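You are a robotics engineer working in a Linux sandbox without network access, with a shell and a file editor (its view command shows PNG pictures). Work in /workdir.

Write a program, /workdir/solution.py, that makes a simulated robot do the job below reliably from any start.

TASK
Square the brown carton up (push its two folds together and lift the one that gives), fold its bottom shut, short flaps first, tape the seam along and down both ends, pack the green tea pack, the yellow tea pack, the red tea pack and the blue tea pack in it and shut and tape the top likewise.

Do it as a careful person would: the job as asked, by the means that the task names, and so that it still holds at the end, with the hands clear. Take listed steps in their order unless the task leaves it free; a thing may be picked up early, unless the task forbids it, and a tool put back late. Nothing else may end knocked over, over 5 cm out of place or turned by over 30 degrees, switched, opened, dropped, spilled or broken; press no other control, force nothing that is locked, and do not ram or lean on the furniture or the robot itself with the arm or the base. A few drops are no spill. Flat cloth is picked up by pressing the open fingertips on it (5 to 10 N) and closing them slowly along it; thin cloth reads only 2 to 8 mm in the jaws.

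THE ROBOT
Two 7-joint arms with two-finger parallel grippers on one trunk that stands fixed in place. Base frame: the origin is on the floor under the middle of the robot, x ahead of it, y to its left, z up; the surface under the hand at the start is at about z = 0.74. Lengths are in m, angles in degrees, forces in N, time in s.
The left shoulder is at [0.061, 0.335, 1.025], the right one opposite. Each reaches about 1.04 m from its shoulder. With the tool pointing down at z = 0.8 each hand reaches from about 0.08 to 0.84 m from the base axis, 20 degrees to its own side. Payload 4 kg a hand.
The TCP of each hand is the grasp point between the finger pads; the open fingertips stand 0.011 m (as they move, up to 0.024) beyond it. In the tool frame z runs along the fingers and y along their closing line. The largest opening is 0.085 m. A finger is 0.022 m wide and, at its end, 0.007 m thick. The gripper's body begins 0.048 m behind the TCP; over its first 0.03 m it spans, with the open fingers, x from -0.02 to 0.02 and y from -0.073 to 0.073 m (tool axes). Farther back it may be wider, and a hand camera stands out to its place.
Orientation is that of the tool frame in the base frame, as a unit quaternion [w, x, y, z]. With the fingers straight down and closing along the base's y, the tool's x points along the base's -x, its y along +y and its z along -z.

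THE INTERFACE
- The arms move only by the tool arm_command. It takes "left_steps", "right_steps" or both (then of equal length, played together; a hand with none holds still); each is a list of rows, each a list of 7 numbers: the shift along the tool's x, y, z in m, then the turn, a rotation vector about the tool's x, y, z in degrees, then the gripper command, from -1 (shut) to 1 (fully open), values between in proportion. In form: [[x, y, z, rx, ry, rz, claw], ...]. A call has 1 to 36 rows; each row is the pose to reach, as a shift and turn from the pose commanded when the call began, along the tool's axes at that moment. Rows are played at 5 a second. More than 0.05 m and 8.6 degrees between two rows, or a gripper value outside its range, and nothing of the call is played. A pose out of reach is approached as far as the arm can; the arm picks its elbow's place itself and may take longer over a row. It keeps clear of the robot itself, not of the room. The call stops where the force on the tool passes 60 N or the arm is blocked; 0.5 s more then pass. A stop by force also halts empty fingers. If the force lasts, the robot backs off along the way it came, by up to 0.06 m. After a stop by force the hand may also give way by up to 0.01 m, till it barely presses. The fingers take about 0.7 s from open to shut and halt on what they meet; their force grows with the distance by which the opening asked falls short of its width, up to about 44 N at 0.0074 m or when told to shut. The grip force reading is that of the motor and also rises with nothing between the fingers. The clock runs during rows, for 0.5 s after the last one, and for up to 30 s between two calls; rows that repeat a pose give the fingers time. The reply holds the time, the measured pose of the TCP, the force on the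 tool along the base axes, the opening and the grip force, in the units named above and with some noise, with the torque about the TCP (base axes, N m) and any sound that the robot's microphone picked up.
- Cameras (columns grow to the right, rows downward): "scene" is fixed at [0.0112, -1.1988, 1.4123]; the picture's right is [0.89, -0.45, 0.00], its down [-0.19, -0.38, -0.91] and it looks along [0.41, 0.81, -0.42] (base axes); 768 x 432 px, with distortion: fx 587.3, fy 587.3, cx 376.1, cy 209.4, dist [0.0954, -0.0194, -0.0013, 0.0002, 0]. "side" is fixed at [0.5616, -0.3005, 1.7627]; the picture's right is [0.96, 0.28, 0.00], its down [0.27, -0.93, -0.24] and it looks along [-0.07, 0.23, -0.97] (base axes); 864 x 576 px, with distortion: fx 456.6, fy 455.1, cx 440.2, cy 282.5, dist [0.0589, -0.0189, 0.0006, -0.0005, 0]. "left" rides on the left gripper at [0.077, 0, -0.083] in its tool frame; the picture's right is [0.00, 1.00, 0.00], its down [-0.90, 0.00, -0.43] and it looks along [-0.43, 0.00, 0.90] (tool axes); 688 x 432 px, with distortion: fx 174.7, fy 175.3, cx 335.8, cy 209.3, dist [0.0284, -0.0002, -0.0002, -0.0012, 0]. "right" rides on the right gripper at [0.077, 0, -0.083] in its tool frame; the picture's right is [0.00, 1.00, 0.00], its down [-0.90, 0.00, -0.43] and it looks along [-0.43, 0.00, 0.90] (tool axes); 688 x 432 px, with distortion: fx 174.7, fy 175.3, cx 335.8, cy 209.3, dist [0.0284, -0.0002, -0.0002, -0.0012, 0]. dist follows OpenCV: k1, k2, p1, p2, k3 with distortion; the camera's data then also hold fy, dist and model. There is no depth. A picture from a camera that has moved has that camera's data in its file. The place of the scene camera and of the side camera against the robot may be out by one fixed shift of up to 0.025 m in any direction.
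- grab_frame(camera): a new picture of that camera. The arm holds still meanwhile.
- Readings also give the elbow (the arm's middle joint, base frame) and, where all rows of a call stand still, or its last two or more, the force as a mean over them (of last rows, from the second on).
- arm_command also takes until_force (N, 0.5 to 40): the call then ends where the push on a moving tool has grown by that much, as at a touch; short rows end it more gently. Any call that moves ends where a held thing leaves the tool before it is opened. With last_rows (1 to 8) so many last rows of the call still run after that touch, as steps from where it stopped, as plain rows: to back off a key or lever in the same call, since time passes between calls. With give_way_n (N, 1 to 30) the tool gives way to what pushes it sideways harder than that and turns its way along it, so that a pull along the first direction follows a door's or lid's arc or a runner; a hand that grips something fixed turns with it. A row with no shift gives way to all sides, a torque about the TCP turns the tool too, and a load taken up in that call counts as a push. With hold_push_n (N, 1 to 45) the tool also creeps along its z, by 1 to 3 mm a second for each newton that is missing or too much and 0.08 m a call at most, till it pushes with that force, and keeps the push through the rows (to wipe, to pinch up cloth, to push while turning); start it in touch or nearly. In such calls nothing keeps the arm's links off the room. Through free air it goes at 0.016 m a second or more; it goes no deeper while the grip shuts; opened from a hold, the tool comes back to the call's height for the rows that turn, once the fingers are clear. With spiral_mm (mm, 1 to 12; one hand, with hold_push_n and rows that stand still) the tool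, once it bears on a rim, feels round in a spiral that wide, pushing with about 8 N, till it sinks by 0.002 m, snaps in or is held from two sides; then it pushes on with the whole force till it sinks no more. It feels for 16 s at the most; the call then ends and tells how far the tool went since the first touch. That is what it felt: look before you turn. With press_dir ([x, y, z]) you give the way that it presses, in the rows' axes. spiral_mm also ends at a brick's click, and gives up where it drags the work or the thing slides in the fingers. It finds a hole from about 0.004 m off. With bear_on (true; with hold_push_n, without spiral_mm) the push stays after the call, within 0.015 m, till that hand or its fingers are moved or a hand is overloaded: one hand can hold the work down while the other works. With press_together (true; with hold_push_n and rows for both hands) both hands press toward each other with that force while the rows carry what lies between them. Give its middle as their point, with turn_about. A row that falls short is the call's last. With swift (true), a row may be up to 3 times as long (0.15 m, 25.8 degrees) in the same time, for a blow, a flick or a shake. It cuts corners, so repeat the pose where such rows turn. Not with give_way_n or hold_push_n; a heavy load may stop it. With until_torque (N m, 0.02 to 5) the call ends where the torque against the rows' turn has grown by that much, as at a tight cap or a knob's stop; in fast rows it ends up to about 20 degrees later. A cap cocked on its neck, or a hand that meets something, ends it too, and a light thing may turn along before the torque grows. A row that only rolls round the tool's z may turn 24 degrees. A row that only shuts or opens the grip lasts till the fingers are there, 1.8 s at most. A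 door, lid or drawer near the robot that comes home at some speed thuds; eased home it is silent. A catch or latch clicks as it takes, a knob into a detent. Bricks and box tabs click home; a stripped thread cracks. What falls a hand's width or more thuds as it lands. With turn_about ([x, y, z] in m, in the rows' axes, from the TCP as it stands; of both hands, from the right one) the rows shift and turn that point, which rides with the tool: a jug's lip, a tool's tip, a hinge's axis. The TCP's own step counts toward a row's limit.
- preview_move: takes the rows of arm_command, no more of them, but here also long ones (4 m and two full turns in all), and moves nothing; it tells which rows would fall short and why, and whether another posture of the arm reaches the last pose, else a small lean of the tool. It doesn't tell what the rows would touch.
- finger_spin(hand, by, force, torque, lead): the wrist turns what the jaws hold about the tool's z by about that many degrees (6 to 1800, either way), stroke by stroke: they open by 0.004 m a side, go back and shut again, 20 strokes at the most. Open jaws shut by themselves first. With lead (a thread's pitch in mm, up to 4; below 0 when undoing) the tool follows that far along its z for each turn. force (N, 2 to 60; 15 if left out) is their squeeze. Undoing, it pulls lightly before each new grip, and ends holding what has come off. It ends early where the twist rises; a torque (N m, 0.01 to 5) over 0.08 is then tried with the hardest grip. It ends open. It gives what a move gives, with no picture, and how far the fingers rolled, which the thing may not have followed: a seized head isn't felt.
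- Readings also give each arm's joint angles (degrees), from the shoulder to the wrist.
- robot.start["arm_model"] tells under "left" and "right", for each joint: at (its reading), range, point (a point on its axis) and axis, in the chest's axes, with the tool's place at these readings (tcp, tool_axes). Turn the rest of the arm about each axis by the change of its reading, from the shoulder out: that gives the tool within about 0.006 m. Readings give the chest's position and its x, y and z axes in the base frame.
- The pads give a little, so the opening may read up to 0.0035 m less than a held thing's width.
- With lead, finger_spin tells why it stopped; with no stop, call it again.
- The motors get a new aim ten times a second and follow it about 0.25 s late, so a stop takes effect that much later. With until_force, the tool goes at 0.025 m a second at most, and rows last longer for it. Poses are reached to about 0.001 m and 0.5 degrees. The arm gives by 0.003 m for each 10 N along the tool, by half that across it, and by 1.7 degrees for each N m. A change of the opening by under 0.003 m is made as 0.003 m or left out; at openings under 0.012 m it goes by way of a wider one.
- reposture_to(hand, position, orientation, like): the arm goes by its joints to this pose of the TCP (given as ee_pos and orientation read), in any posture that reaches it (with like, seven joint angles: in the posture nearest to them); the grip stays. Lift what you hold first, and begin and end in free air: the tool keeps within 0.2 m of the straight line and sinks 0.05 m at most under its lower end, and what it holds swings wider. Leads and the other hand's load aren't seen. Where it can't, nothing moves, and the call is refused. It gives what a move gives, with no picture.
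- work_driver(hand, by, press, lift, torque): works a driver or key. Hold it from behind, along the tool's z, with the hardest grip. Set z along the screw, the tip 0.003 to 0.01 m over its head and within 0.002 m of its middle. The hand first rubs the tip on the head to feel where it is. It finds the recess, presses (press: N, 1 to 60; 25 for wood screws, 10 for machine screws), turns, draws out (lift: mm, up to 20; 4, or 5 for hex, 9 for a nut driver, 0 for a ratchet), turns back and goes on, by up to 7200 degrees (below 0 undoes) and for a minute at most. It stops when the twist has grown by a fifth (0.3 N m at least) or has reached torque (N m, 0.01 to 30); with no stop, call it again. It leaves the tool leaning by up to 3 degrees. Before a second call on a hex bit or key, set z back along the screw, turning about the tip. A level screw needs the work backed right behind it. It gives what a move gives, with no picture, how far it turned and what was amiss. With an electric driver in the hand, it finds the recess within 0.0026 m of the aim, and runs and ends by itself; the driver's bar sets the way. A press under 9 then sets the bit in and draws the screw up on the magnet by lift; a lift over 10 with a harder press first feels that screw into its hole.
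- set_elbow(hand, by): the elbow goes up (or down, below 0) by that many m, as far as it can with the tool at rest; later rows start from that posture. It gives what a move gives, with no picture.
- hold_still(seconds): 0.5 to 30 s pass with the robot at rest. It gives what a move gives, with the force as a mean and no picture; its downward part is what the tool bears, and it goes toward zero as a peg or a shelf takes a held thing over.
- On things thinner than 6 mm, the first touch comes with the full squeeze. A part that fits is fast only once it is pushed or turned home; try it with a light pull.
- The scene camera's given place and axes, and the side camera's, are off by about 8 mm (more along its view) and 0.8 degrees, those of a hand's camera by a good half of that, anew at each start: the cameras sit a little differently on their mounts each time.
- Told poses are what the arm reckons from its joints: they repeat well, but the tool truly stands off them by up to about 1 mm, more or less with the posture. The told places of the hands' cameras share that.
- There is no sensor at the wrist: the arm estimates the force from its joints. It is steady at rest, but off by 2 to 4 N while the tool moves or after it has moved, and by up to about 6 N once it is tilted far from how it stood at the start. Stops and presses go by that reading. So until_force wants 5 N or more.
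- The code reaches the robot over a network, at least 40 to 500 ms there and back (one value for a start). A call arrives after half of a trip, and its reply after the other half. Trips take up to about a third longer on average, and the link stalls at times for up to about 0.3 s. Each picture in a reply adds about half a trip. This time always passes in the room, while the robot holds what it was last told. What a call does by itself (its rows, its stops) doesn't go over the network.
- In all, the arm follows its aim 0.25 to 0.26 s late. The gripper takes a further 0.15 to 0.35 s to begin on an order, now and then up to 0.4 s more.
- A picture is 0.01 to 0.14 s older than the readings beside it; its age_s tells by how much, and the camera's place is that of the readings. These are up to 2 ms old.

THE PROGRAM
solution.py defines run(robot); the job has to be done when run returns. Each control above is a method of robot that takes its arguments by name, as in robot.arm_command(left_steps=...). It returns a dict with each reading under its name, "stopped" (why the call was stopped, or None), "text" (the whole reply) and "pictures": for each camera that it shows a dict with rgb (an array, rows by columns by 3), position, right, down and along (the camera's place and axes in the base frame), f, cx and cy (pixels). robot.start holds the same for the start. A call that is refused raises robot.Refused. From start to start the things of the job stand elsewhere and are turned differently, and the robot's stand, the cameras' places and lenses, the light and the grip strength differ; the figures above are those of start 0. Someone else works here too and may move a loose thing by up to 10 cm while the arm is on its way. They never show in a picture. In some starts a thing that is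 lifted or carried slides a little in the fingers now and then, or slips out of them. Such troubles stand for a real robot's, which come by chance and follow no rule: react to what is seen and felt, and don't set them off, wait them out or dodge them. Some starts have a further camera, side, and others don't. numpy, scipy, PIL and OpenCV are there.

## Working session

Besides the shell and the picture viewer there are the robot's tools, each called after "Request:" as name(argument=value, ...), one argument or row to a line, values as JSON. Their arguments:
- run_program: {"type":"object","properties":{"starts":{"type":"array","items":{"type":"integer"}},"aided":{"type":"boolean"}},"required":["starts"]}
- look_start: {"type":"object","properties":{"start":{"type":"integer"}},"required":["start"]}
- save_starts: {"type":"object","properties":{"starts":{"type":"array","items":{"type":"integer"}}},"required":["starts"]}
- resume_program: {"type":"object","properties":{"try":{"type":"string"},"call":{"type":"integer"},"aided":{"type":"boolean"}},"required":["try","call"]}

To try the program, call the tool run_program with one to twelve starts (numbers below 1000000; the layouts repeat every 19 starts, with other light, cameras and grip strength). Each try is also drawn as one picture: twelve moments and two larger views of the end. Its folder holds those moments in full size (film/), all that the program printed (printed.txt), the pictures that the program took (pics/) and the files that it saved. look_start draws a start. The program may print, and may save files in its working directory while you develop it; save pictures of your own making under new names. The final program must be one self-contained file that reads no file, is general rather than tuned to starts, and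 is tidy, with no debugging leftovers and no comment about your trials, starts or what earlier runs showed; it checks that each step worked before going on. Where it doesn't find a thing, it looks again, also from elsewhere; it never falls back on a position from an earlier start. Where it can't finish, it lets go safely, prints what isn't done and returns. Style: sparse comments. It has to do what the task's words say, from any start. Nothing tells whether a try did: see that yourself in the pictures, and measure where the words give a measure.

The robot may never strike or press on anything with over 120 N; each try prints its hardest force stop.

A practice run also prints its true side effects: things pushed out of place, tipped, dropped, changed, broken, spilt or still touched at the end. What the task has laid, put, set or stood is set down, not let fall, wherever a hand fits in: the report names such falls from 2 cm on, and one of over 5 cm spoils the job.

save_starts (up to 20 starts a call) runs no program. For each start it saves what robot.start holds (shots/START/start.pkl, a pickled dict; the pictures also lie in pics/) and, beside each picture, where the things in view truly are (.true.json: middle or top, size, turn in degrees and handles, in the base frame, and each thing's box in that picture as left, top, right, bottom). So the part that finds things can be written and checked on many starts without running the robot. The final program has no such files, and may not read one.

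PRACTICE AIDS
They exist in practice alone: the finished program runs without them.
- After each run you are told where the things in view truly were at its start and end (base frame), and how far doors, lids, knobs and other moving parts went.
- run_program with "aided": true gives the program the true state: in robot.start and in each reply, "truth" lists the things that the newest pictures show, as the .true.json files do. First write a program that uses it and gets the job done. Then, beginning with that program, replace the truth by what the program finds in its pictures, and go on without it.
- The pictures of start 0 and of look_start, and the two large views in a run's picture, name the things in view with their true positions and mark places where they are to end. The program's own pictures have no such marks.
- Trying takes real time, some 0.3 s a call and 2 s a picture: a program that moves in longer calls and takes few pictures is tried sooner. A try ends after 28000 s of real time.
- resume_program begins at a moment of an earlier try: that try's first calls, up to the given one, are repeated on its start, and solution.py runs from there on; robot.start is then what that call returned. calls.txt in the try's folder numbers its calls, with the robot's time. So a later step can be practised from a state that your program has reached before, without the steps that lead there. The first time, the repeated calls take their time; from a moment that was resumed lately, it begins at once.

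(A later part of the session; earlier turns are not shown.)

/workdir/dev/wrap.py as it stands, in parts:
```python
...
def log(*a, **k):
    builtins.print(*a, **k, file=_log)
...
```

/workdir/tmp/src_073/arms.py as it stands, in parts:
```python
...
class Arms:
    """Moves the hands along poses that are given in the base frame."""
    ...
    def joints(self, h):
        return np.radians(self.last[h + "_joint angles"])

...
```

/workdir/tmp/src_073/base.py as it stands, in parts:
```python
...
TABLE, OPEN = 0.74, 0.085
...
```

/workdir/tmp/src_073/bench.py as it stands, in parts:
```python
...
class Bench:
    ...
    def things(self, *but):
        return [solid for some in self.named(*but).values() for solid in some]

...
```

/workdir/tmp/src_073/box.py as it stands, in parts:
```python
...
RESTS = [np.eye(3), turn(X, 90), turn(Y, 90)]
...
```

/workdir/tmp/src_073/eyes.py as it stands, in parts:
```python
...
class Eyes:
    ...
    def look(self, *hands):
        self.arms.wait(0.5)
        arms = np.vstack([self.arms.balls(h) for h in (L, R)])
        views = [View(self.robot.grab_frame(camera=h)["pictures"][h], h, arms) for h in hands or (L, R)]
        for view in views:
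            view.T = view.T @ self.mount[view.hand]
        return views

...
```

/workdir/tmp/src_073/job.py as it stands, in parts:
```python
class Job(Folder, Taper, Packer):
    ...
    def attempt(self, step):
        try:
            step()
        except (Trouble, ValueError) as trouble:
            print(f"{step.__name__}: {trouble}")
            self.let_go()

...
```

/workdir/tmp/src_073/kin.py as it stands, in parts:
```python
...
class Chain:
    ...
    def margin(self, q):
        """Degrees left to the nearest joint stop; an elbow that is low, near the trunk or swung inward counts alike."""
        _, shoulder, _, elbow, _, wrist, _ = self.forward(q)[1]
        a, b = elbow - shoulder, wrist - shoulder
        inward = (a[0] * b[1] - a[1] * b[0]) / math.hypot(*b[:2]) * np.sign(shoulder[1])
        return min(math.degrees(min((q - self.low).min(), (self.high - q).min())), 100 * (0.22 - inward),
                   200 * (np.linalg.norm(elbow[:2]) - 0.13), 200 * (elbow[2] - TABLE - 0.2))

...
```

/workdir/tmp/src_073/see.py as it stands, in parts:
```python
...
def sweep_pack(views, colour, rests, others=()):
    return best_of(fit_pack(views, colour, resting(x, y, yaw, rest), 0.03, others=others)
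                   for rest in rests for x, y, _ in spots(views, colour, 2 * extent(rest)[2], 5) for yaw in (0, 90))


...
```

```bash
cd /workdir && cat src/arms.py src/kin.py src/job.py
```

```text
def stepped(way, shift=0.05, angle=12):
    """The poses of a way after its first, with more put between them."""
    out = []
    for A, B in zip(way, way[1:]):
        d, a = apart(A, B)
        n = max(1, math.ceil(d / shift), math.ceil(a / angle))
        out += [blend(A, B, (k + 1) / n) for k in range(n)]
    return out


def raised(T, z):
    return shifted(T, max(0, z - T[2, 3]) * Z)


def kept_apart(poses, moving):
    """The moving hands' poses, shifted outward till the hands pass each other with room to spare."""
    left, right = (hand_balls(poses[h], OPEN) for h in (L, R))
    x, y, z = np.moveaxis(left[:, None, :3] - right[:, :3], 2, 0)
    lack = max(0, (1.2 * (left[:, 3:] + right[:, 3] + 0.05) - y - 0.66 * np.hypot(x, z)).max())
    return {h: shifted(poses[h], -s * lack / len(moving) * Y) for h, s in SIDES if h in moving}


def worth(margin):
    return min(margin, 12 + 0.1 * margin)


class Arms:
    """Moves the hands along poses that are given in the base frame."""

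    def __init__(self, robot):
        self.robot, self.last = robot, robot.start
        chest = pose(self.last["chest position"], np.array(self.last["chest axes"]).T)
        self.chain = {h: Chain(self.last["arm_model"][h], chest) for h in (L, R)}
        self.aim = {h: self.at(h) for h in (L, R)}
        self.opening = {L: OPEN, R: OPEN}

    def at(self, h):
        w, x, y, z = self.last[h + "_orientation"]
        return pose(self.last[h + "_ee_pos"], Rot.from_quat([x, y, z, w]).as_matrix())

    def squeeze(self, h):
        return self.last[h + "_grasp_force"]

    def gap(self, h):
        return self.last[h + "_finger_gap"]

    def joints(self, h):
        return np.radians(self.last[h + "_joint angles"])

    def balls(self, h):
        return self.chain[h].balls(self.joints(h), self.gap(h), self.at(h))

    def above(self, h, T, z):
        return self.chain[h].eased(raised(T, z))

    def wait(self, seconds):
        self.last = self.robot.hold_still(seconds=seconds)

    def row(self, h, T):
        step = inv(self.aim[h]) @ T
        claw = np.clip(2 * self.opening[h] / OPEN - 1, -1, 1)
        return [float(v) for v in (*step[:3, 3], *np.degrees(rotvec(step[:3, :3])), claw)]

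    def move(self, ways, speed=0.2, spin=40, slack=0.01, **options):
        """Takes the hands together through their poses; true if it ended early at a touch."""
        ways = {h: [self.aim[h]] + (w if isinstance(w, list) else [w]) for h, w in ways.items()}
        rows = []
        for i in range(min(len(w) for w in ways.values()) - 1):
            far = np.max([apart(w[i], w[i + 1]) for w in ways.values()], 0)
            n = max(1, math.ceil(5 * max(far[0] / speed, far[1] / spin) - 1e-6))
            rows += [{h: blend(w[i], w[i + 1], (k + 1) / n) for h, w in ways.items()} for k in range(n)]
        while rows:
            part = rows[:36]
            steps = {h + "_steps": [self.row(h, r[h]) for r in part] for h in part[0]}
            try:
                self.last = self.robot.arm_command(**steps, **options)
            except self.robot.Refused as refusal:
                raise Trouble(refusal) from None
            why, text = self.last["stopped"] or "", self.last["text"]
            wanted = self.aim | part[-1]
            self.aim = {h: self.at(h) if why or h + " hand out of reach" in text else T for h, T in wanted.items()}
            rest = rows[int(re.search(r"\d+", why + " 1").group()) - 1:] or rows[-1:]
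            if "as was asked" in why:
                self.aim |= {h: pose(self.aim[h][:3, 3], T[:3, :3]) for h, T in rest[0].items()}
                return True
            if "left the tool" in why:
                # Also told when a push merely ends, so the grip is checked by the steps themselves.
                ways = {h: [r.get(h, T) for r in rest] for h, T in wanted.items()}
                return self.move(ways, speed, spin, slack, **options)
            if why or max(off(self.aim[h], T) for h, T in part[-1].items()) > slack:
                raise Trouble(why or "a pose was out of reach")
            rows = rows[36:]
        return False

    def grip(self, gaps):
        self.opening.update(gaps)
        self.move({h: self.aim[h] for h in gaps})

    def realign(self, hands):
        """After a stop under load the aim is known only roughly; a free hand at rest shows it."""
        if any(off(self.aim[h], self.at(h)) > 0.003 for h in hands):
            self.wait(0.5)
            self.aim |= {h: self.at(h) for h in hands if np.linalg.norm(self.last[h + "_wrist_force"]) < 9}

    def posture(self, h, way):
        """A posture that follows the way, not needlessly far from the present one, and its margin."""
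        chain, path, now = self.chain[h], way[:1] + stepped(way), self.joints(h)
        best = -1e9, -1e9, now
        for q in chain.postures(way[0], now):
            cost = np.abs(q - now).max() + 5 * (q[5] * now[5] < -0.8)
            if worth(chain.margin(q)) - cost > best[0]:
                margin = chain.follow(path, q)[1]
                best = max(best, (worth(margin) - cost, margin, q), key=lambda b: b[0])
        return best[1:]

    def reposture(self, h, T, q, splits=2):
        """Goes by the joints; where that is refused, by way of a posture half way there."""
        x, y, z, w = Rot.from_matrix(T[:3, :3]).as_quat()
        try:
            self.last = self.robot.reposture_to(hand=h, position=T[:3, 3].tolist(), orientation=[w, x, y, z],
                                                like=np.degrees(q).tolist())
        except self.robot.Refused:
            if not splits:
                raise Trouble(f"the {h} arm found no way to its next posture") from None
            half = (self.joints(h) + q) / 2
            while self.chain[h].forward(half)[0][2, 3] < TABLE + 0.4 and half[1] > -0.5:
                half[1] -= 0.1
            self.reposture(h, self.chain[h].forward(half)[0], half, splits - 1)
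            return self.reposture(h, T, q, splits - 1)
        self.aim[h] = T
        if self.last["stopped"]:
            self.aim = {h: self.at(h) for h in self.aim}
            raise Trouble(self.last["stopped"])

    def lead_in(self, h, way):
        """The best path to the start of the way in the present posture, and the margin over both."""
        paths = [swing(self.aim[h], way[0], extra) for extra in (0, 1, -1)]
        return max(((p, self.chain[h].follow(p + stepped(way), self.joints(h))[1]) for p in paths), key=lambda f: f[1])

    def begin(self, ways, gaps=None, afresh=False):
        """Brings each hand to the start of its way, in a posture that can follow all of it."""
        def aside(h, T):
            return self.above(h, shifted(T, -0.1 * dict(SIDES)[h] * (len(ways) - 1) * Y), TABLE + 0.35)

        changes = {}
        for h, way in ways.items():
            margin = 0 if afresh else self.lead_in(h, way)[1]
            if margin < 7:
                better, q = self.posture(h, [aside(h, way[0])] + way)
                if better > margin + 2:
                    changes[h] = aside(h, way[0]), q
        if changes:
            self.move({h: aside(h, self.aim[h]) for h in ways}, slack=0.1)
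        for h, change in changes.items():
            self.reposture(h, *change)
        paths = {h: self.lead_in(h, way)[0] for h, way in ways.items()}
        rows = [kept_apart(self.aim | {h: p[min(i, len(p) - 1)] for h, p in paths.items()}, paths)
                for i in range(max(map(len, paths.values())) - 1)]
        self.opening.update(gaps or {})
        try:
            self.move({h: [row[h] for row in rows] + p[-1:] for h, p in paths.items()}, 0.249, 42.9)
        except Trouble:
            if afresh or self.last["stopped"]:
                raise
            self.begin(ways, afresh=True)
        self.realign(ways)


def tip(gap):
    """How far the fingertips stand beyond the TCP."""
    return float(np.interp(gap, (0, 0.02, 0.05, 0.075, OPEN), (0.024, 0.0238, 0.0205, 0.0144, 0.011)))


def hand_balls(T, gap):
    """The hand as balls, its camera first: rows of x, y, z and radius."""
    fingers = [(0, s * y, z, r) for s in (1, -1) for y, z, r in (
        (gap / 2 + 0.003, tip(gap) - 0.008, 0.014), (gap / 2 + 0.008, tip(gap) - 0.03, 0.018),
        (gap / 4 + 0.031, -0.042, 0.023), (0.03, -0.062, 0.025))]
    body = [(0, 0, -0.08, 0.035)] + [(0, 0, z, 0.045) for z in np.arange(-0.12, -0.32, -0.045)]
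    balls = np.array([(0.083, 0, -0.095, 0.022)] + fingers + body)
    return np.column_stack([carry(T, balls[:, :3]), balls[:, 3]])


def skew(a):
    return np.array([[0, -a[2], a[1]], [a[2], 0, -a[0]], [-a[1], a[0], 0]])


def mirrored(q, i):
    """The same shape of the arm, with joint i bent the other way."""
    return np.r_[q[:i - 1], q[i - 1] + math.pi, -q[i], q[i + 1] + math.pi, q[i + 2:]]


class Chain:
    """Kinematics of one arm, from the model that the robot gives."""

    def __init__(self, model, chest):
        self.zero = np.radians(model["at"])
        self.low, self.high = np.radians(np.array(model["range"])).T
        self.points = carry(chest, model["point"])
        self.axes = np.array([unit(chest[:3, :3] @ a) for a in model["axis"]])
        self.k = np.array([skew(a) for a in self.axes])
        self.kk = self.k @ self.k
        axes = Rot.from_matrix(np.array(model["tool_axes"]).T).as_matrix()
        self.tool = chest @ pose(model["tcp"], axes)

    def forward(self, q):
        d = q - self.zero
        steps = np.eye(3) + np.sin(d)[:, None, None] * self.k + (1 - np.cos(d))[:, None, None] * self.kk
        rot, shift = np.eye(3), np.zeros(3)
        points, axes = np.empty((7, 3)), np.empty((7, 3))
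        for i in range(7):
            points[i], axes[i] = rot @ self.points[i] + shift, rot @ self.axes[i]
            rot = rot @ steps[i]
            shift = points[i] - rot @ self.points[i]
        return pose(shift, rot) @ self.tool, points, axes

    def balls(self, q, gap=OPEN, tool=None):
        T, points, _ = self.forward(q)
        links = np.vstack([np.linspace(points[i], points[i + 2], 7) for i in (1, 3)])
        return np.vstack([hand_balls(T if tool is None else tool, gap)[1:], np.column_stack([links, [0.055] * 14])])

    def solve(self, T, q, rounds=30, free=False):
        """Joints near q that reach T, and how far they miss it."""
        q = np.array(q, float)
        for _ in range(rounds):
            at, points, axes = self.forward(q)
            err = np.r_[T[:3, 3] - at[:3, 3], 0.3 * rotvec(T[:3, :3] @ at[:3, :3].T)]
            miss = np.linalg.norm(err)
            if miss < 2e-4:
                break
            J = np.vstack([np.cross(axes, at[:3, 3] - points).T, 0.3 * axes.T])
            dq = J.T @ np.linalg.solve(J @ J.T + 4e-4 * np.eye(6), err)
            q = q + dq * min(1, 0.4 / (np.abs(dq).max() + 1e-9))
            if not free:
                q = np.clip(q, self.low, self.high)
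        return q, miss

    def margin(self, q):
        """Degrees left to the nearest joint stop; an elbow that is low, near the trunk or swung inward counts alike."""
        _, shoulder, _, elbow, _, wrist, _ = self.forward(q)[1]
        a, b = elbow - shoulder, wrist - shoulder
        inward = (a[0] * b[1] - a[1] * b[0]) / math.hypot(*b[:2]) * np.sign(shoulder[1])
        return min(math.degrees(min((q - self.low).min(), (self.high - q).min())), 100 * (0.22 - inward),
                   200 * (np.linalg.norm(elbow[:2]) - 0.13), 200 * (elbow[2] - TABLE - 0.2))

    def follow(self, path, q):
        """The joints at the end of a path and the least margin on it, below zero if it falls short."""
        least = 180.0
        for T in path:
            q, miss = self.solve(T, q, 8)
            least = min(least, self.margin(q) if miss < 1e-3 else -1000 * miss)
        return q, least

    def eased(self, T):
        """T with the hand leant toward the shoulder as far as an easy reach needs."""
        shoulder = self.points[1]
        upper, fore = (np.linalg.norm(self.points[i + 2] - self.points[i]) for i in (1, 3))
        for _ in range(10):
            out = T[:3, 3] - 0.31 * T[:3, 2] - shoulder
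            far = np.linalg.norm(out)
            bend = math.degrees(math.acos(np.clip((far ** 2 + fore ** 2 - upper ** 2) / (2 * far * fore), -1, 1)))
            if far < 0.7 and unit(turn(np.cross(Z, out), bend) @ out) @ T[:3, 2] > cosd(103):
                break
            T = pose(T[:3, 3], turn(np.cross(T[:3, 2], T[:3, 3] - shoulder), 5) @ T[:3, :3])
        return T

    def postures(self, T, q):
        """Joint sets that reach T, with the elbow swung round and the wrist both ways."""
        found = []
        out = math.atan2(*(T[:3, 3] - 0.31 * T[:3, 2] - self.points[1])[1::-1]) * self.axes[0][2]
        for seed in [q] + [(out, 0.6, 0, 1.5, roll, 1, roll) for roll in (0, 1.5, -1.5)]:
            first, miss = self.solve(T, seed, 40, free=True)
            if miss < 1e-3 and first[3] > 0:
                break
        else:
            return []
        for sense in (1, -1):
            now, way = first, None
            for _ in range(14):
                now, miss = self.solve(T, now, 4, free=True)
                at, points, axes = self.forward(now)
                if way is not None or sense > 0:
                    ahead = max(now, mirrored(now, 1), key=lambda c: math.cos(c[0] - out) + math.sin(c[1]))
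                    for c in (ahead, mirrored(ahead, 5)):
                        c = (c + math.pi) % (2 * math.pi) - math.pi
                        if miss < 1e-3 and self.margin(c) > 0:
                            found.append(c)
                null = np.linalg.svd(np.vstack([np.cross(axes, at[:3, 3] - points).T, axes.T]))[2][-1]
                way = null * (sense if way is None else np.sign(null @ way))
                now = now + 0.35 * way
        return found


def swing(A, B, extra=0):
    """Poses from A to B; the roll about the fingers takes that many more full turns."""
    tilt = np.cross(A[:3, 2], B[:3, 2])
    lean = math.atan2(np.linalg.norm(tilt), A[:3, 2] @ B[:3, 2])
    tilt = tilt / (np.linalg.norm(tilt) + 1e-12) * lean
    rest = (Rot.from_rotvec(tilt).as_matrix() @ A[:3, :3]).T @ B[:3, :3]
    roll = math.degrees(math.atan2(rest[1, 0], rest[0, 0])) + 360 * extra
    n = max(1, math.ceil(math.hypot(roll, math.degrees(lean)) / 8.4), math.ceil(apart(A, B)[0] / 0.048))
    return [pose(A[:3, 3] * (1 - t) + B[:3, 3] * t,
                 Rot.from_rotvec(tilt * t).as_matrix() @ A[:3, :3] @ turn(Z, roll * t))
            for t in np.arange(1, n + 1) / n]


class Job(Folder, Taper, Packer):
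    def survey(self):
        views = self.look_around(OUTLOOKS, -0.04 * self.tries)
        self.eyes.calibrate(views)
        self.box, score = sweep_box(views, self.earlier, 0.28, 45)
        missing = ["the carton"] * bool(score < BOX_SEEN)
        for colour in COLOURS:
            self.packs[colour], score = sweep_pack(views, colour, RESTS[:1])
            missing += [f"the {colour} tea pack"] * bool(score < PACK_SEEN)
        gun, score = sweep_gun(views, GUN_RESTS[:1])
        missing += ["the tape gun"] * bool(score < GUN_SEEN)
        if missing:
            raise Trouble("not to be seen: " + ", ".join(missing))
        self.gun, self.earlier = gun, self.box
        self.room = Room(views, self.packs.values(), gun, self.arms.chain[R].points[1])

    def in_the_way(self):
        rooms = self.room_to_open(**self.flat_place()) if self.box.wall < 6 else {}
        return [c for c in COLOURS
                if c not in self.packs or self.packs[c][1, 3] < self.room.packs + 0.025 or rooms.get(c, 1) < 0.003]

    def clear_way(self):
        colour = self.in_the_way()[0]
        if colour not in self.packs:
            return self.seek_pack(colour)
        beside = self.flat_place()["y"] + 0.275 if self.box.wall < 6 else -1
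        self.bring(L, colour, max(self.room.packs + 0.06, beside))

    def next_step(self):
        box, room = self.box, self.room
        if room is None:
            return self.survey
        if (box.lying or not box.sealed) and self.in_the_way():
            return self.clear_way
        if self.gun is None:
            return self.seek_gun
        if self.gun_astray():
            return self.right_gun
        if box.lying:
            if box.wall < 20 and not self.laid_out():
                return self.lay_out
            return self.open_up if box.wall < 6 else self.square_up if box.wall < 80 else self.roll
        if box.taped and box.sealed:
            return None
        if min(box.flaps[2:]) > 20 and not box.taped:
            return self.tape if box.near(room.tape_place(), 0.02, 4) else self.turn_lengthwise
        if not box.near(room.work_place(), 0.12, 25):
            return self.turn_crosswise
        if box.taped:
            return self.roll
        return self.stow if self.packing() else self.fold

    def let_go(self):
        """Opens what is shut and draws both hands back and up."""
        arms = self.arms
        with contextlib.suppress(Trouble):
            arms.grip({h: min(OPEN, max(arms.opening[h], arms.gap(h) + 0.02)) for h in (L, R)})
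            arms.move({h: T @ pose(-0.05 * Z * (T[2, 3] < self.high() - 0.01)) for h, T in arms.aim.items()}, 0.08)
        with contextlib.suppress(Trouble):
            self.rise()

    def undone(self):
        box = self.box
        folded = min(box.flaps[2:]) > 20
        done = {"squaring the carton": box.wall > 80, "folding its bottom": box.sealed or folded,
                "taping its bottom": box.sealed or box.taped}
        done |= {f"packing the {colour} tea pack": colour in self.stowed for colour in COLOURS}
        done |= {"folding its top": box.sealed and folded, "taping its top": box.sealed and box.taped}
        return [name for name in done if not done[name]]

    def attempt(self, step):
        try:
            step()
        except (Trouble, ValueError) as trouble:
            print(f"{step.__name__}: {trouble}")
            self.let_go()

    def work(self):
        counts = collections.Counter()
        while step := self.next_step():
            stage = step, len(self.undone())
            self.tries = counts[stage]
            if self.tries >= (24 if step in (self.stow, self.clear_way) else 5):
                break
            counts[stage] += 1
            self.attempt(step)


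@np.errstate(divide="ignore", invalid="ignore")
def run(robot):
    job = Job(robot)
    job.work()
    job.let_go()
    print("Not done: " + ", ".join(job.undone()) if job.undone() else "The carton is packed and taped.")
```

```bash
cd /workdir && cat dev/wrap.py && ls dev && sed -n 405,432p runs/074_start140/calls.txt | cut -c1-260
```

```text
# ---------------- development wrapper ----------------
import pickle, base64, builtins, traceback, time, sys
_log = open('log.txt', 'w', buffering=1)
def log(*a, **k):
    builtins.print(*a, **k, file=_log)
np.set_printoptions(precision=4, suppress=True, linewidth=170)

def true_box(truth, guess):
    t = {x["name"]: x for x in truth}
    walls = [x["now"] if "back" not in k else 180 - x["now"] for k, x in t.items() if k.endswith("wall")]
    if not walls:
        return None
    th = walls[0]
    u, n = vec(cosd(th), sind(th), 0), vec(sind(th), -cosd(th), 0)
    mid = {"front": -0.07 * u - Y * CARD / 2, "back": 0.07 * u + Y * CARD / 2, "left": -0.1 * X - n * CARD / 2, "right": 0.1 * X + n * CARD / 2}
    A, B, ang = [], [], {}
    for k, x in t.items():
        w = k.split()
        if k == "brown carton":
            A.append(mid["front"]); B.append(x["centre"])
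        elif k.endswith("wall"):
            A.append(mid[w[2]]); B.append(x["centre"])
        elif k.endswith("flap"):
            A.append(mid[w[2]] + Z * HINGE[w[2] not in (L, R)] * (-1 if w[3] == "top" else 1)); B.append(x["pivot"]); ang[w[2], w[3]] = x["now"]
    A, B = np.array(A), np.array(B)
    if len(A) < 4:
        return None
    rot = Rot.align_vectors(B - B.mean(0), A - A.mean(0))[0].as_matrix()
    T = pose(B.mean(0) - rot @ A.mean(0), rot)
    names = [(s, "top") for s in ("left", "right", "back", "front")] if guess.sealed else [(s, "bottom") for s in ("left", "right", "front", "back")]
    b = guess.but(x=T[0, 3], y=T[1, 3], yaw=guess.yaw + wrap(bearing(T[:3, 0]) - guess.yaw), wall=180 - th if guess.sealed else th, flaps=tuple(ang.get(k, f) for k, f in zip(names, guess.flaps)))
    b.off = apart(b.frame(), T @ pose(rot=turn(X, 180 * guess.sealed)))
    b.other = [v for k, v in ang.items() if k not in names]
    return b

def say_box(b):
    if b is None:
        return "-"
    s = "%.3f %.3f y%.1f w%.1f f[%s]" % (b.x, b.y, b.yaw, b.wall, " ".join("%.0f" % f for f in b.flaps))
    if hasattr(b, "off"):
        if b.off[0] > 0.002 or b.off[1] > 1.5:
            s += " off %.0fmm %.0fd" % (1000 * b.off[0], b.off[1])
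        if any(abs(v - 90 * b.sealed) > 4 for v in b.other):
            s += " other %s" % np.round(b.other)
    return s

class Spy:
    def __init__(self, robot, calls):
        self.robot, self.calls, self.start, self.Refused = robot, calls, dict(robot.start), robot.Refused
        self.truth, self.job, self.known, self.dropped = [], None, set(), set()
    def __getattr__(self, name):
        def call(**k):
            job = self.job
            if DEV.get("drop") and "right_steps" in k and [sys._getframe(i).f_code.co_name for i in (2, 3)] == ["begin", "stow"] and job.holds(R) and len(job.stowed) not in self.dropped:
                self.dropped.add(len(job.stowed))
                rows = k["right_steps"][:31]
                first = int(np.random.default_rng(self.calls + DEV["drop"]).uniform(DEV.get("from", 0.45), 1) * len(rows)) - 1
                k["right_steps"] = rows[:first] + [r[:6] + [1.0] for r in rows[first:] + rows[-1:] * 2] + rows[-1:] * 3
                log("~ BUMP drop at", first, "of", len(rows))
            if DEV.get("gundrop") and "right_steps" in k and sys._getframe(2).f_code.co_name == "tape" and job.arms.gap(R) > 0.015 and job.arms.opening[R] == 0 and job.arms.at(R)[2, 3] < 0.79:
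                rows = k["right_steps"][:26]
                first = int(DEV["gundrop"].pop(0) * len(rows)) - 1
                k["right_steps"] = rows[:first] + [rows[first][:6] + [0.6]] * 7 + [rows[first]] * 3 + rows[first:]
                log("~ BUMP gun drop at", first, "of", len(rows))
            if name == "arm_command":
                near = []
                for i in range(len(k.get("left_steps") or k.get("right_steps"))):
                    a, b = (hand_balls(job.arms.aim[h] @ (pose(k[h + "_steps"][i][:3], Rot.from_rotvec(np.radians(k[h + "_steps"][i][3:6])).as_matrix()) if h + "_steps" in k else np.eye(4)), job.arms.gap(h)) for h in (L, R))
                    d = np.linalg.norm(a[:, None, :3] - b[:, :3], axis=2) - a[:, 3:] - b[:, 3]
                    near.append((round(1000 * d.min()), i, *map(int, np.unravel_index(d.argmin(), d.shape))))
                if min(near)[0] < 35:
                    log("~ NEAR", self.calls + 1, self.step, sys._getframe(2).f_code.co_name, min(near), "of", len(near))
            try:
                r = getattr(self.robot, name)(**k)
            except self.Refused as e:
                log("REFUSED", name, str(e)[:200], np.round(k.get("like", 0)), [np.degrees(self.job.arms.joints(h)).round() for h in (L, R)])
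                raise
            self.calls += 1
            if self.calls > DEV.get("stop", 9999):
                raise SystemError("stop")
            arms = self.job.arms
            f, where = sys._getframe(1), ""
            while f and not where:
                if f.f_locals.get("self") is self.job and f.f_code.co_name not in ("hover", "rise", "move", "stroke"):
                    where = "%s:%d" % (f.f_code.co_name, f.f_lineno - f.f_code.co_firstlineno)
                f = f.f_back
            if name == "grab_frame":
                self.truth = self.truth + (r.get("truth") or [])
                p = dict(r["pictures"][k["camera"]], truth=r.get("truth"), cam=k["camera"], step=self.step,
                         joints={h: arms.joints(h) for h in (L, R)}, hands={h: arms.at(h) for h in (L, R)}, gaps={h: arms.gap(h) for h in (L, R)},
                         guess=self.job.box and dataclasses.asdict(self.job.box), gun=self.job.gun, mount=self.job.eyes.mount.get(k["camera"]))
                pickle.dump(p, open("v%03d.pkl" % self.calls, "wb"))
                return r
            self.truth = []
            if name == "hold_still" and k["seconds"] < 1 and "heard" not in r["text"]:
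                return r
            s = "%d [%.0f] %s" % (self.calls, r["clock"], where + ("" if name == "arm_command" else " " + name))
            for h in (L, R):
                if h + "_steps" in k or k.get("hand") == h or name == "hold_still":
                    e = ""
                    if h + "_steps" in k:
                        e = 1000 * (np.array(r[h + "_ee_pos"]) - carry(arms.aim[h], k[h + "_steps"][-1][:3]))
                        e = "e%d,%d,%d " % tuple(e.round()) if np.abs(e).max() > 1.5 else ""
                    s += " %s:%sF%d,%d,%d g%.1f" % (h[0].upper(), e, *np.round(r[h + "_wrist_force"]), 1000 * r[h + "_finger_gap"])
                    s += " s%d" % r[h + "_grasp_force"] if sys._getframe(2).f_code.co_name == "grip" or where.startswith(("stow", "bring", "set_down")) else ""
                    m = arms.chain[h].margin(np.radians(r[h + "_joint angles"]))
                    s += " m%d" % m if m < 6 else ""
                    s += " %s->%s" % (np.degrees(arms.joints(h)).astype(int), np.array(r[h + "_joint angles"]).astype(int)) if name == "reposture_to" else ""
            if r.get("truth") and self.job.box:
                s += " | " + say_box(true_box(r["truth"], self.job.box))
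            for l in r["text"].split("\n"):
                if not l.startswith(("left_", "right_", "chest", "clock", "stops so")) and "allow a turn" not in l and l.strip():
                    s += " >" + l[:260]
            log(s)
            now = {(t["name"][-4:].strip(), *np.round(t["centre"], 3).tolist(), round(t["yaw"])) for t in r.get("truth") or [] if t["name"].endswith(("pack", "gun", "leaflet")) and abs(t["centre"][2] - 0.787) > 0.002}
            for n in now:
                meant = {"pack": ("stow", "clear_way", "probe"), "gun": ("tape", "probe", "right_gun")}.get(n[0], ()) + ("survey",)
                known = [k for k in self.known if k[0] == n[0]]
                if self.step.split()[1] not in meant and known and not any(math.dist(n[1:4], k[1:4]) < 0.004 for k in known):
                    log("~ BUMP", n)
            self.known |= now
            return r
        return call

def true_gun(truth):
    for t in truth:
        if t["name"].endswith("tape gun"):
            return level(*t["centre"][:2], 0.769, t["yaw"]) @ pose((0.141, -0.05, 0))

def true_packs(truth):
    return list({tuple(t["centre"]): t for t in truth if t["name"].endswith("tea pack")}.values())

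def pack_err(T):
    t = min(true_packs(SPY[0].truth), key=lambda q: math.dist(q["centre"], T[:3, 3]), default=None)
    return "" if t is None else "err %.1fmm %.1f" % (1000 * math.dist(t["centre"], T[:3, 3]), math.degrees(math.acos(min(1, abs(T[2, 2])))) - abs(wrap(t.get("tilt", 0), 180)))

class Aided(Job):
    def attempt(self, step):
        spy = self.arms.robot
        pickle.dump(freeze(self), open("state%03d.pkl" % spy.calls, "wb"))
        spy.step = "%d %s" % (spy.steps, step.__name__)
        if spy.steps > DEV.get("last", 999) or DEV.get("until") and eval(DEV["until"], dict(job=self, box=self.box, step=step.__name__)):
            raise SystemError("last")
        spy.steps += 1
        log("==", spy.step, "call", spy.calls, "cpu %.0f" % time.process_time())
        def noted():
            try:
                step()
            except Trouble as t:
                log("!!", step.__name__, t)
                spy.troubles += 1
                if spy.troubles > DEV.get("troubles", 99):
                    raise SystemError("troubles")
                raise
        noted.__name__ = step.__name__
        Job.attempt(self, noted)
        if step == self.survey and self.room:
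            log("~ room %.2f end %.2f foot %.2f packs %.3f" % (self.room.front[0, 3], self.room.end[1, 3], self.room.foot[0, 3], self.room.packs), "gun", self.gun is not None and (self.gun @ GUN_MIDDLE)[:2, 3].round(3), self.gun is not None and round(bearing(self.gun[:, 0])),
                *["%s %.2f,%.2f" % (c[0], *p[:2, 3]) for c, p in self.packs.items()])
    def match_box(self, *a, **k):
        r = Job.match_box(self, *a, **k)
        note_box((self.box, LAST[0]))
        return r
    def seek_gun(self):
        Job.seek_gun(self)
        log("~ FOUND gun", (self.gun @ GUN_MIDDLE)[:3, 3].round(3), self.gun[2, :3].round(2), round(bearing(self.gun[:, 0])))
    def measure_gun(self):
        r = Job.measure_gun(self)
        log("~ held gun", r, "%.2f" % LAST[0], (1000 * (self.gun_grip - GUN_GRIP)[:3, 3]).round(1), np.degrees(rotvec((self.gun_grip @ inv(GUN_GRIP))[:3, :3])).round(1))
        return r
    def measure_pack(self, h, colour):
        grip = self.grip
        views = Job.measure_pack(self, h, colour)
        r = self.grip
        log("~ held pack", colour, "%.2f" % LAST[0], (1000 * (r - grip)[:3, 3]).round(1), np.degrees(rotvec((r @ inv(grip))[:3, :3])).round(1))
        return views
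    def find_gun(self):
        Job.find_gun(self)
        t = true_gun(SPY[0].truth)
        log("~ gun %.2f" % LAST[0], "" if t is None else "err %.1fmm %.1f" % tuple(np.multiply(apart(t @ GUN_MIDDLE, self.gun @ GUN_MIDDLE), (1000, 1))))
    def find_pack(self, h, colour):
        T = Job.find_pack(self, h, colour)
        log("~ pack", colour, "%.2f" % LAST[0], pack_err(T))
        return T
    def seek_pack(self, colour):
        Job.seek_pack(self, colour)
        T = self.packs[colour]
        log("~ FOUND", colour, T[:3, 3].round(3), np.abs(T[2, :3]).round(2), "in" * bool(self.inside(T)), pack_err(T))
    def settle(self, colour):
        T = inv(self.box.middle()) @ self.packs[colour]
        log("~ stowed %.2f" % LAST[0], (1000 * T[:3, 3]).round(), (1000 * extent(T)).round(), pack_err(self.packs[colour]).replace("err", "e"))
        Job.settle(self, colour)
    def follow_things(self, views):
        packs, gun = dict(self.packs), self.gun
        Job.follow_things(self, views)
        for c, p in packs.items():
            if self.packs[c] is not p:
                log("~ MOVED", c, p[:3, 3].round(3), self.packs[c][:3, 3].round(3), pack_err(self.packs[c]))
        if gun is not self.gun:
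            log("~ MOVED gun", (gun @ GUN_MIDDLE)[:2, 3], (self.gun @ GUN_MIDDLE)[:2, 3])
    def easiest(self, h, ways, costs=None):
        i = Job.easiest(self, h, ways, costs)
        if costs and len(ways) > 1 and costs[i] > 0.5:
            log("~ easiest", h, i, "of", len(ways), "cost %.1f least %.1f" % (costs[i], min(costs)))
        return i

LAST, SPY = [0], [None]
def _realign(self, hands, plain=Arms.realign):
    before, first = dict(self.aim), {h: self.at(h) for h in hands}
    plain(self, hands)
    for h in hands:
        if before[h] is not self.aim[h]:
            log("~ MOVED aim", h, "%.1fmm %.1f then %.1fmm %.1f" % (*np.multiply(apart(before[h], first[h]), (1000, 1)), *np.multiply(apart(before[h], self.aim[h]), (1000, 1))))
Arms.realign = _realign
def spied(name, after):
    plain = globals()[name]
    def f(*a, **k):
        r = plain(*a, **k)
        after(r, *a)
        return r
    globals()[name] = f
def note_box(r):
    b, t = r[0], true_box(SPY[0].truth, r[0])
    E = None if t is None else inv(t.middle()) @ b.middle()
    log("~ box %.2f" % r[1], say_box(b), "LS"[b.sealed] if b.lying else "", "" if t is None else "err %.1f %.1f y%.1f w%.1f" % (*1000 * E[:2, 3], bearing(E[:, 0]), b.wall - t.wall))
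spied("search", lambda r, *a: LAST.__setitem__(0, r[1]))
spied("fit_held_gun", lambda r, *a: LAST.__setitem__(0, r[1]))
spied("track_pack", lambda r, *a: LAST.__setitem__(0, r[1]))
spied("tape_shown", lambda r, *a: log("~ tape", "".join(".#"[x] for x in r)))
spied("sweep_pack", lambda r, v, c, *a: log("~ sweep", c, "%.2f" % r[1]))
spied("sweep_inside", lambda r, v, c, *a: log("~ inside", c, "%.2f" % r[1]))
spied("or_tilted", lambda r, v, c, *a: log("~ tilted", c, "%.2f" % r[1]))
spied("sweep_gun", lambda r, *a: log("~ sweep gun %.2f" % r[1]))

def plain(v):
    if dataclasses.is_dataclass(v) or isinstance(v, Room):
        return {"class": type(v).__name__, "vars": plain(vars(v))}
    return {k: plain(x) for k, x in v.items()} if isinstance(v, dict) else v
def alive(v):
    if isinstance(v, dict) and v.get("class") == "Pack":
        return resting(v["vars"]["x"], v["vars"]["y"], v["vars"]["yaw"])
    if isinstance(v, dict) and "class" in v:
        o = object.__new__(globals()[v["class"]]); vars(o).update(alive(v["vars"]))
        return o
    return {k: alive(x) for k, x in v.items()} if isinstance(v, dict) else v
def freeze(job):
    spy = job.arms.robot
    return dict(d=plain({k: v for k, v in vars(job).items() if k not in ("arms", "eyes", "sighting")}), aim=job.arms.aim, opening=job.arms.opening,
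                mount=job.eyes.mount, model=spy.start["arm_model"], calls=spy.calls, steps=spy.steps)

@np.errstate(divide="ignore", invalid="ignore")
def run(robot):
    state = pickle.loads(base64.b64decode(DEV["state"])) if DEV.get("state") else None
    spy = SPY[0] = Spy(robot, state["calls"] if state else 0)
    spy.steps, spy.troubles, spy.step = state["steps"] if state else 0, 0, "99 probe"
    if state:
        spy.start["arm_model"] = state["model"]
    job = spy.job = Aided(spy)
    if state:
        vars(job).update(alive(state["d"]))
        job.eyes.mount, job.arms.aim, job.arms.opening = state["mount"], state["aim"], state["opening"]
        if DEV.get("at"):
            spy.calls, job.arms.aim = DEV["at"], {h: job.arms.at(h) for h in (L, R)}
        elif max(off(job.arms.at(h), T) for h, T in state["aim"].items()) > 0.02:
            return log("DIVERGED")
    try:
        if DEV.get("probe"):
            job.tries = 0
            probe(job)
        else:
            job.work()
            job.let_go()
        log("END", job.undone())
    except SystemError as e:
        log("STOP", e)
    except Exception:
        log("CRASH", traceback.format_exc()[-700:])
gd.py
hook.py
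mock.py
probe.py
tapesearch.py
wrap.py
405 839.4 s reposture_to
406 844.8 s reposture_to
407 846.2 s arm_command
408 847.4 s hold_still
409 847.5 s grab_frame
410 847.7 s grab_frame
411 849.3 s arm_command
412 863.2 s reposture_to
413 866.4 s arm_command
414 867.7 s hold_still
415 867.8 s grab_frame
416 868.0 s grab_frame
417 879.5 s arm_command
418 881.3 s arm_command
419 888.3 s reposture_to
420 894.8 s reposture_to
421 896.3 s arm_command
422 898.2 s arm_command
423 899.0 s arm_command
424 899.9 s arm_command
425 901.4 s arm_command
426 905.0 s arm_command
427 906.3 s arm_command
428 907.9 s arm_command
429 908.8 s arm_command
430 909.6 s arm_command
431 911.2 s arm_command
432 914.8 s arm_command
```

```bash
cd /workdir && ./lg 75_start140 212 330 200
```

```text
212 stow:15 R:F0,1,-1 g69.1 s9 | 0.430 -0.228 y-98.1 w90.1 f[-0 -0 1 0]
~ held pack green 0.60 [0. 0. 0.] [0. 0. 0.]
~ box 0.25 0.434 -0.228 y-99.0 w90.0 f[0 0 0 0]  err -0.4 3.8 y-0.9 w-0.1
215 set_down:2 R:F0,1,0 g69.1 s10 
216 set_down:4 R:e1,0,11 F0,0,0 g69.1 s10 | 0.430 -0.228 y-98.1 w90.1 f[-0 0 1 0] >stop5r touch
217 set_down:5 R:F0,0,2 g82.4 s0 | 0.430 -0.228 y-98.1 w90.1 f[-3 -0 1 0]
218 set_down:6 R:F0,1,-2 g82.9 s0 | 0.430 -0.228 y-98.1 w90.1 f[-1 -0 1 0]
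219 stow:25 R:e-2,-1,-1 F1,1,-1 g82.9 s0 
~ stowed 0.35 [-47.  31.  -5.] [35. 27. 40.] e 1.3mm 0.0
== 12 stow call 221 cpu 59
222 park:2 R:e-2,-1,-1 F-2,2,-2 g82.9 | 0.430 -0.228 y-98.2 w90.1 f[-1 -0 1 0]
223 carrying:9 L:F-1,1,-3 g60.0 
224 carrying:9 reposture_to L:F0,1,0 g60.0 [-43   9 -22  88   3  82  20]->[   1   39  -48   53 -151  -97 -117] 
225 carrying:9 L:F0,2,-1 g66.9 
226 descend:3 L:F-1,2,1 g66.9 
~ pack yellow 0.35 err 1.8mm 0.0
229 descend:3 L:F-1,1,0 g66.9 
230 descend:4 L:F0,0,0 g66.9 
231 clasp:3 L:F0,1,1 g54.1 s0 
232 clasp:4 L:F0,1,1 g51.2 s10 
233 bring:14 L:F-1,2,-2 g51.2 s10 
234 bring:15 L:e35,42,1 F1,1,0 g48.3 s0 | 0.430 -0.228 y-98.1 w90.1 f[-1 -0 1 0] >heard: thud >stop16l left-tool
235 bring:15 L:F0,1,-1 g48.3 s0 R:F-1,1,-1 g82.9 s0 
!! stow the yellow tea pack slipped out of the fingers
238 let_go:4 L:F0,1,-1 g68.5 s0 R:F-1,1,-1 g82.9 s0 
239 let_go:5 L:F-1,0,-3 g68.5 R:F-1,1,-1 g82.9 
240 let_go:7 L:F-1,0,-3 g68.5 R:F-1,2,-1 g82.9 
== 13 stow call 240 cpu 61
241 look_around:3 L:F0,1,0 g85.1 R:F-1,2,-1 g82.9 | 0.430 -0.228 y-98.2 w90.1 f[-1 -0 1 0]
245 look_around:3 L:F0,0,0 g85.1 R:F0,1,-2 g82.9 
246 look_around:3 reposture_to L:F0,1,0 g85.1 [ -12   35  -73   73 -146  -94  -54]->[ -52   46 -104   96 -150  -68 -126] 
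247 look_around:3 L:F-1,1,-1 g85.1 R:F-1,0,0 g82.9 
251 look_around:3 L:F1,0,0 g85.1 R:F-1,0,-1 g85.1 
252 look_around:3 reposture_to L:F0,2,-1 g85.1 [ -52   46 -104   96 -150  -68 -126]->[ -49   37 -108  102 -123  -80  127] 
253 look_around:3 L:F-2,2,1 g85.1 R:F0,0,0 g85.1 
~ box 0.30 0.430 -0.228 y-97.9 w90.0 f[0 0 0 0]  err -0.5 -0.1 y0.3 w-0.1
~ MOVED gun [ 0.4319 -0.5219] [ 0.4297 -0.5449]
~ sweep yellow 0.33
~ tilted yellow 0.33
~ FOUND yellow [0.491 0.006 0.78 ] [0. 0. 1.]  err 1.0mm 0.0
== 14 stow call 256 cpu 68
257 park:2 L:F0,0,0 g85.1 
258 carrying:9 R:F0,1,-1 g85.1 | 0.430 -0.228 y-98.1 w90.1 f[-1 -0 1 0]
259 descend:3 R:F0,2,-2 g85.1 | 0.430 -0.228 y-98.1 w90.1 f[-1 0 1 0]
~ pack yellow 0.49 err 1.6mm 0.0
262 descend:3 R:F0,2,-2 g85.1 
263 descend:4 R:F0,2,-2 g85.1 
264 clasp:3 R:F0,2,-2 g72.3 s0 
265 clasp:4 R:F0,1,-2 g69.1 s8 
266 stow:14 R:F-1,1,-2 g69.1 s8 | 0.430 -0.228 y-98.1 w90.1 f[-1 -0 1 0]
267 stow:15 R:F-1,0,-3 g69.1 s8 | 0.430 -0.228 y-98.2 w90.1 f[-1 -0 1 0]
~ held pack yellow 0.48 [-0.6 -0.3  6.9] [ 1.7 -0.  -0. ]
~ box 0.26 0.433 -0.227 y-98.8 w90.0 f[0 0 0 0]  err -1.2 3.1 y-0.7 w-0.1
270 set_down:2 R:F-1,2,-2 g69.1 s8 
271 set_down:4 R:e1,0,5 F-1,2,-1 g69.1 s9 | 0.430 -0.228 y-98.2 w90.1 f[0 -0 1 0] >stop6r touch
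272 set_down:5 R:F-1,2,0 g82.4 s0 | 0.430 -0.228 y-98.2 w90.1 f[0 -3 1 0]
273 set_down:6 R:F-1,2,-2 g82.9 s0 | 0.430 -0.228 y-98.2 w90.1 f[-1 -1 1 0]
274 stow:25 R:F-1,2,-2 g82.9 s0 
~ stowed 0.34 [49. 31. -5.] [35. 26. 40.] e 1.6mm 0.0
== 15 stow call 276 cpu 71
277 park:2 L:F-1,0,1 g85.1 
278 carrying:9 R:F0,2,0 g82.9 
279 carrying:9 reposture_to R:F0,1,-1 g82.9 [-25  30 -69  78  32  97 130]->[  19   42  -46   45 -147  -90  -50] | 0.430 -0.228 y-98.1 w90.1 f[-1 -1 1 0]
280 carrying:9 R:F0,2,-2 g82.9 
281 descend:3 R:F0,1,-1 g82.9 | 0.430 -0.228 y-98.1 w90.1 f[-1 0 1 0]
~ pack red 0.46 err 1.0mm 0.0
284 descend:3 R:F-1,2,-1 g82.9 
285 descend:4 R:F1,0,-3 g82.9 
286 clasp:3 R:F1,0,-2 g72.0 s0 
287 clasp:4 R:F1,0,-2 g69.1 s9 
288 stow:14 R:F-1,0,-3 g69.1 s9 | 0.430 -0.228 y-98.1 w90.1 f[-1 -1 1 0]
289 stow:15 R:e58,77,1 F0,0,-3 g66.4 s0 >heard: thud >stop14r left-tool
290 stow:15 L:F-1,1,0 g85.1 s0 R:F0,2,0 g66.4 s0 
!! stow the red tea pack slipped out of the fingers
293 let_go:4 L:F-1,1,1 g85.1 s0 R:F0,2,0 g85.1 s0 
294 let_go:5 L:F-1,1,1 g85.1 R:F0,2,0 g85.1 
295 let_go:7 L:F-1,1,1 g85.1 R:F0,2,0 g85.1 
== 16 stow call 295 cpu 73
296 park:2 L:F0,1,1 g85.1 
297 look_inside:5 R:F-1,1,-1 g85.1 
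300 look_inside:5 R:F1,2,-3 g85.1 | 0.430 -0.228 y-98.2 w90.1 f[-1 -1 1 0]
```

```bash
cd /workdir && cat dev/probe.py; grep -n "RESTS\b\|def resting" -A3 src/shapes.py src/fit.py src/see.py src/base.py src/box.py | head -50; cat runs/074_start140/printed.txt | head -12
```

```text
def probe(job):
    arms = job.arms
    arms.aim = {h: arms.at(h) for h in (L, R)}
    arms.opening = {L: 0.075, R: 0}
    job.box = job.box.but(x=0.461, y=-0.201, yaw=-162.6)
    S = job.box.middle() @ level(0, 0, 0, 180)
    wall = HALF[0] + CARD / 2 + ROLLER
    for lean in (-2, -12, -22):
        for f in (6, 10, 14):
            log("--", lean, f)
            arms.move({R: [S @ taping(wall + 0.005, 0, lean), S @ taping(wall, 0, lean, (-f, 0)), S @ taping(wall, 0.025, lean, (-f, 0))]}, 0.04)
            if "rip" in arms.heard: break
        job.eyes.look(R)
        if "rip" in arms.heard: break
src/see.py:4:GUN_RESTS = [turn(Y, pitch) @ turn(X, roll) for roll, pitch in ((0, 0), (177, -3), (90, -7), (-90, -22), (-90, -33))]
src/see.py-5-
src/see.py-6-
src/see.py-7-def best_of(found):
--
src/see.py:86:                   for rest in RESTS for yaw in (0, 90) for under in (0, PACK[2]))
src/see.py-87-
src/see.py-88-
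src/see.py-89-def or_tilted(views, colour, found, others):
--
src/box.py:8:RESTS = [np.eye(3), turn(X, 90), turn(Y, 90)]
src/box.py-9-TILTS = [turn(X, a) @ rest for rest in (np.eye(3), turn(Z, 90), turn(Y, 90)) for a in range(15, 76, 15)]
src/box.py-10-COLOURS = ("green", "yellow", "red", "blue")
src/box.py-11-ROLLER = 0.012
--
src/box.py:58:def resting(x, y, yaw, rest=RESTS[0], floor=TABLE):
src/box.py-59-    return level(x, y, floor + extent(rest)[2], yaw) @ pose(rot=rest)
src/box.py-60-
src/box.py-61-
clear_way: the green tea pack slipped out of the fingers
tape: the right arm found no way to its next posture
stow: the green tea pack slipped out of the fingers
stow: the yellow tea pack slipped out of the fingers
stow: the red tea pack slipped out of the fingers
stow: a pose was out of reach
stow: a pose was out of reach
stow: a pose was out of reach
stow: a pose was out of reach
stow: a pose was out of reach
stow: a pose was out of reach
stow: a pose was out of reach
```

```bash
cd /workdir && cat > dev/p140.py <<'E'


def probe(job):
    arms = job.arms
    arms.opening = {L: OPEN, R: OPEN}
    views = job.eyes.look()
    T, score = sweep_pack(views, "red", RESTS, job.things())
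    log("red", T.round(3), score)
    job.packs["red"] = T
    plain = Arms.move
    def move(self, ways, *a, **k):
        try:
            return plain(self, ways, *a, **k)
        finally:
            for h, w in ways.items():
                w = w[-1] if isinstance(w, list) else w
                log("   to", h, w[:3, 3].round(3), w[:3, 2].round(2), w[:3, 0].round(2), np.degrees(self.joints(h)).round(), round(self.chain[h].margin(self.joints(h))))
    Arms.move = move
    post = Arms.posture
    def posture(self, h, way):
        r = post(self, h, way)
        if len(way) > 3:
            log("   posture", len(way), round(r[0], 1), np.degrees(r[1]).round())
        return r
    Arms.posture = posture
    for job.tries in range(2):
        job.attempt(job.stow)
E
./mk run=75_start140 call=295 at=416 probe=p140
```

```text
resume runs/075_start140 call 295
```

Request:
resume_program(
  try="074_start140",
  call=416,
  aided=true,
)

```text
start 140: the program ran to its end; ended at 941 s after 40 calls; force stops 1, the hardest at 67 N; side effects: tea pack yellow was dropped, not set down; tea pack was let fall 11 cm into its place; picture: runs/076_start140/film.png
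truly, at the start (base frame, m): brown carton middle [0.39, -0.14, 0.742], turned -86.0 degrees; tea pack middle [0.436, 0.027, 0.78], turned 42.0 degrees; brown carton inside top [0.346, -0.143, 0.813], turned -86.0 degrees; tea pack middle [0.563, 0.136, 0.78], turned 78.0 degrees; tea pack middle [0.562, 0.031, 0.78], turned -90.0 degrees; tea pack middle [0.331, 0.082, 0.78], turned 162.0 degrees; brown carton back top flap middle [0.487, -0.272, 0.751], turned to 0.0 degrees (shut 90.0, open 0.0); brown carton back wall middle [0.401, -0.279, 0.751], turned to 178.0 degrees (shut 90.0, open 0.0); brown carton right top flap middle [0.486, -0.303, 0.744], turned to -0.0 degrees (shut 90.0, open 0.0); brown carton right wall middle [0.404, -0.309, 0.744], turned to 2.0 degrees (shut 90.0, open 0.0); brown carton back bottom flap middle [0.315, -0.286, 0.751], turned to 0.0 degrees (shut 90.0, open 0.0); brown carton front top flap middle [0.477, -0.133, 0.742], turned to 0.0 degrees (shut 90.0, open 0.0); brown carton right bottom flap middle [0.322, -0.315, 0.744], turned to -0.0 degrees (shut 90.0, open 0.0); brown carton left top flap middle [0.47, -0.103, 0.748], turned to 0.0 degrees (shut 90.0, open 0.0); carton leaflet middle [0.734, -0.183, 0.873], turned -86.0 degrees; brown carton left wall middle [0.388, -0.11, 0.748], turned to 2.0 degrees (shut 90.0, open 0.0)
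truly, at the end (base frame, m): brown carton middle [0.423, -0.219, 0.885], turned -93.0 degrees; tea pack middle [0.498, 0.157, 0.775], turned -2.0 degrees; brown carton inside top [0.468, -0.221, 0.814], turned -93.0 degrees; tea pack middle [0.435, -0.033, 0.78], turned -91.0 degrees; tea pack middle [0.535, -0.303, 0.766], turned -107.0 degrees; tea pack middle [0.331, 0.082, 0.78], turned 162.0 degrees; brown carton right wall middle [0.418, -0.32, 0.813], turned to 90.0 degrees (shut 90.0, open 0.0); brown carton right bottom flap middle [0.467, -0.287, 0.814], turned to 89.9 degrees (shut 90.0, open 0.0); red tape gun middle [0.454, -0.509, 0.769], turned 10.0 degrees; brown carton front bottom flap middle [0.474, -0.221, 0.85], turned to 90.2 degrees (shut 90.0, open 0.0); brown carton right top flap middle [0.336, -0.316, 0.814], turned to -0.0 degrees (shut 90.0, open 0.0); brown carton front top flap middle [0.337, -0.214, 0.885], turned to 0.1 degrees (shut 90.0, open 0.0); brown carton back bottom flap middle [0.474, -0.221, 0.777], turned to 90.2 degrees (shut 90.0, open 0.0); brown carton left wall middle [0.429, -0.117, 0.813], turned to 90.0 degrees (shut 90.0, open 0.0); brown carton left bottom flap middle [0.474, -0.155, 0.814], turned to 89.9 degrees (shut 90.0, open 0.0); brown carton left top flap middle [0.347, -0.112, 0.813], turned to -0.0 degrees (shut 90.0, open 0.0)
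truly, parts that move: brown carton back top flap turns from 90 (shut) to 0 (open) degrees: 0 at the start, -0.6 to 3.4 on the way, 1.3 at the end; brown carton back wall turns from 90 (shut) to 0 (open) degrees: 178 at the start, 45 to 178 on the way, 90 at the end; brown carton right top flap turns from 90 (shut) to 0 (open) degrees: -0 at the start, -0 to -0 on the way, -0 at the end; brown carton right wall turns from 90 (shut) to 0 (open) degrees: 2 at the start, 2 to 135 on the way, 90 at the end; brown carton back bottom flap turns from 90 (shut) to 0 (open) degrees: 0 at the start, 0 to 90.3 on the way, 90.2 at the end; brown carton front top flap turns from 90 (shut) to 0 (open) degrees: 0 at the start, -1.3 to 1.8 on the way, 0.1 at the end; brown carton right bottom flap turns from 90 (shut) to 0 (open) degrees: -0 at the start, -0.1 to 90.1 on the way, 89.9 at the end; brown carton left top flap turns from 90 (shut) to 0 (open) degrees: 0 at the start, 0 to 0 on the way, -0 at the end
stow: the red tea pack slipped out of the fingers
```

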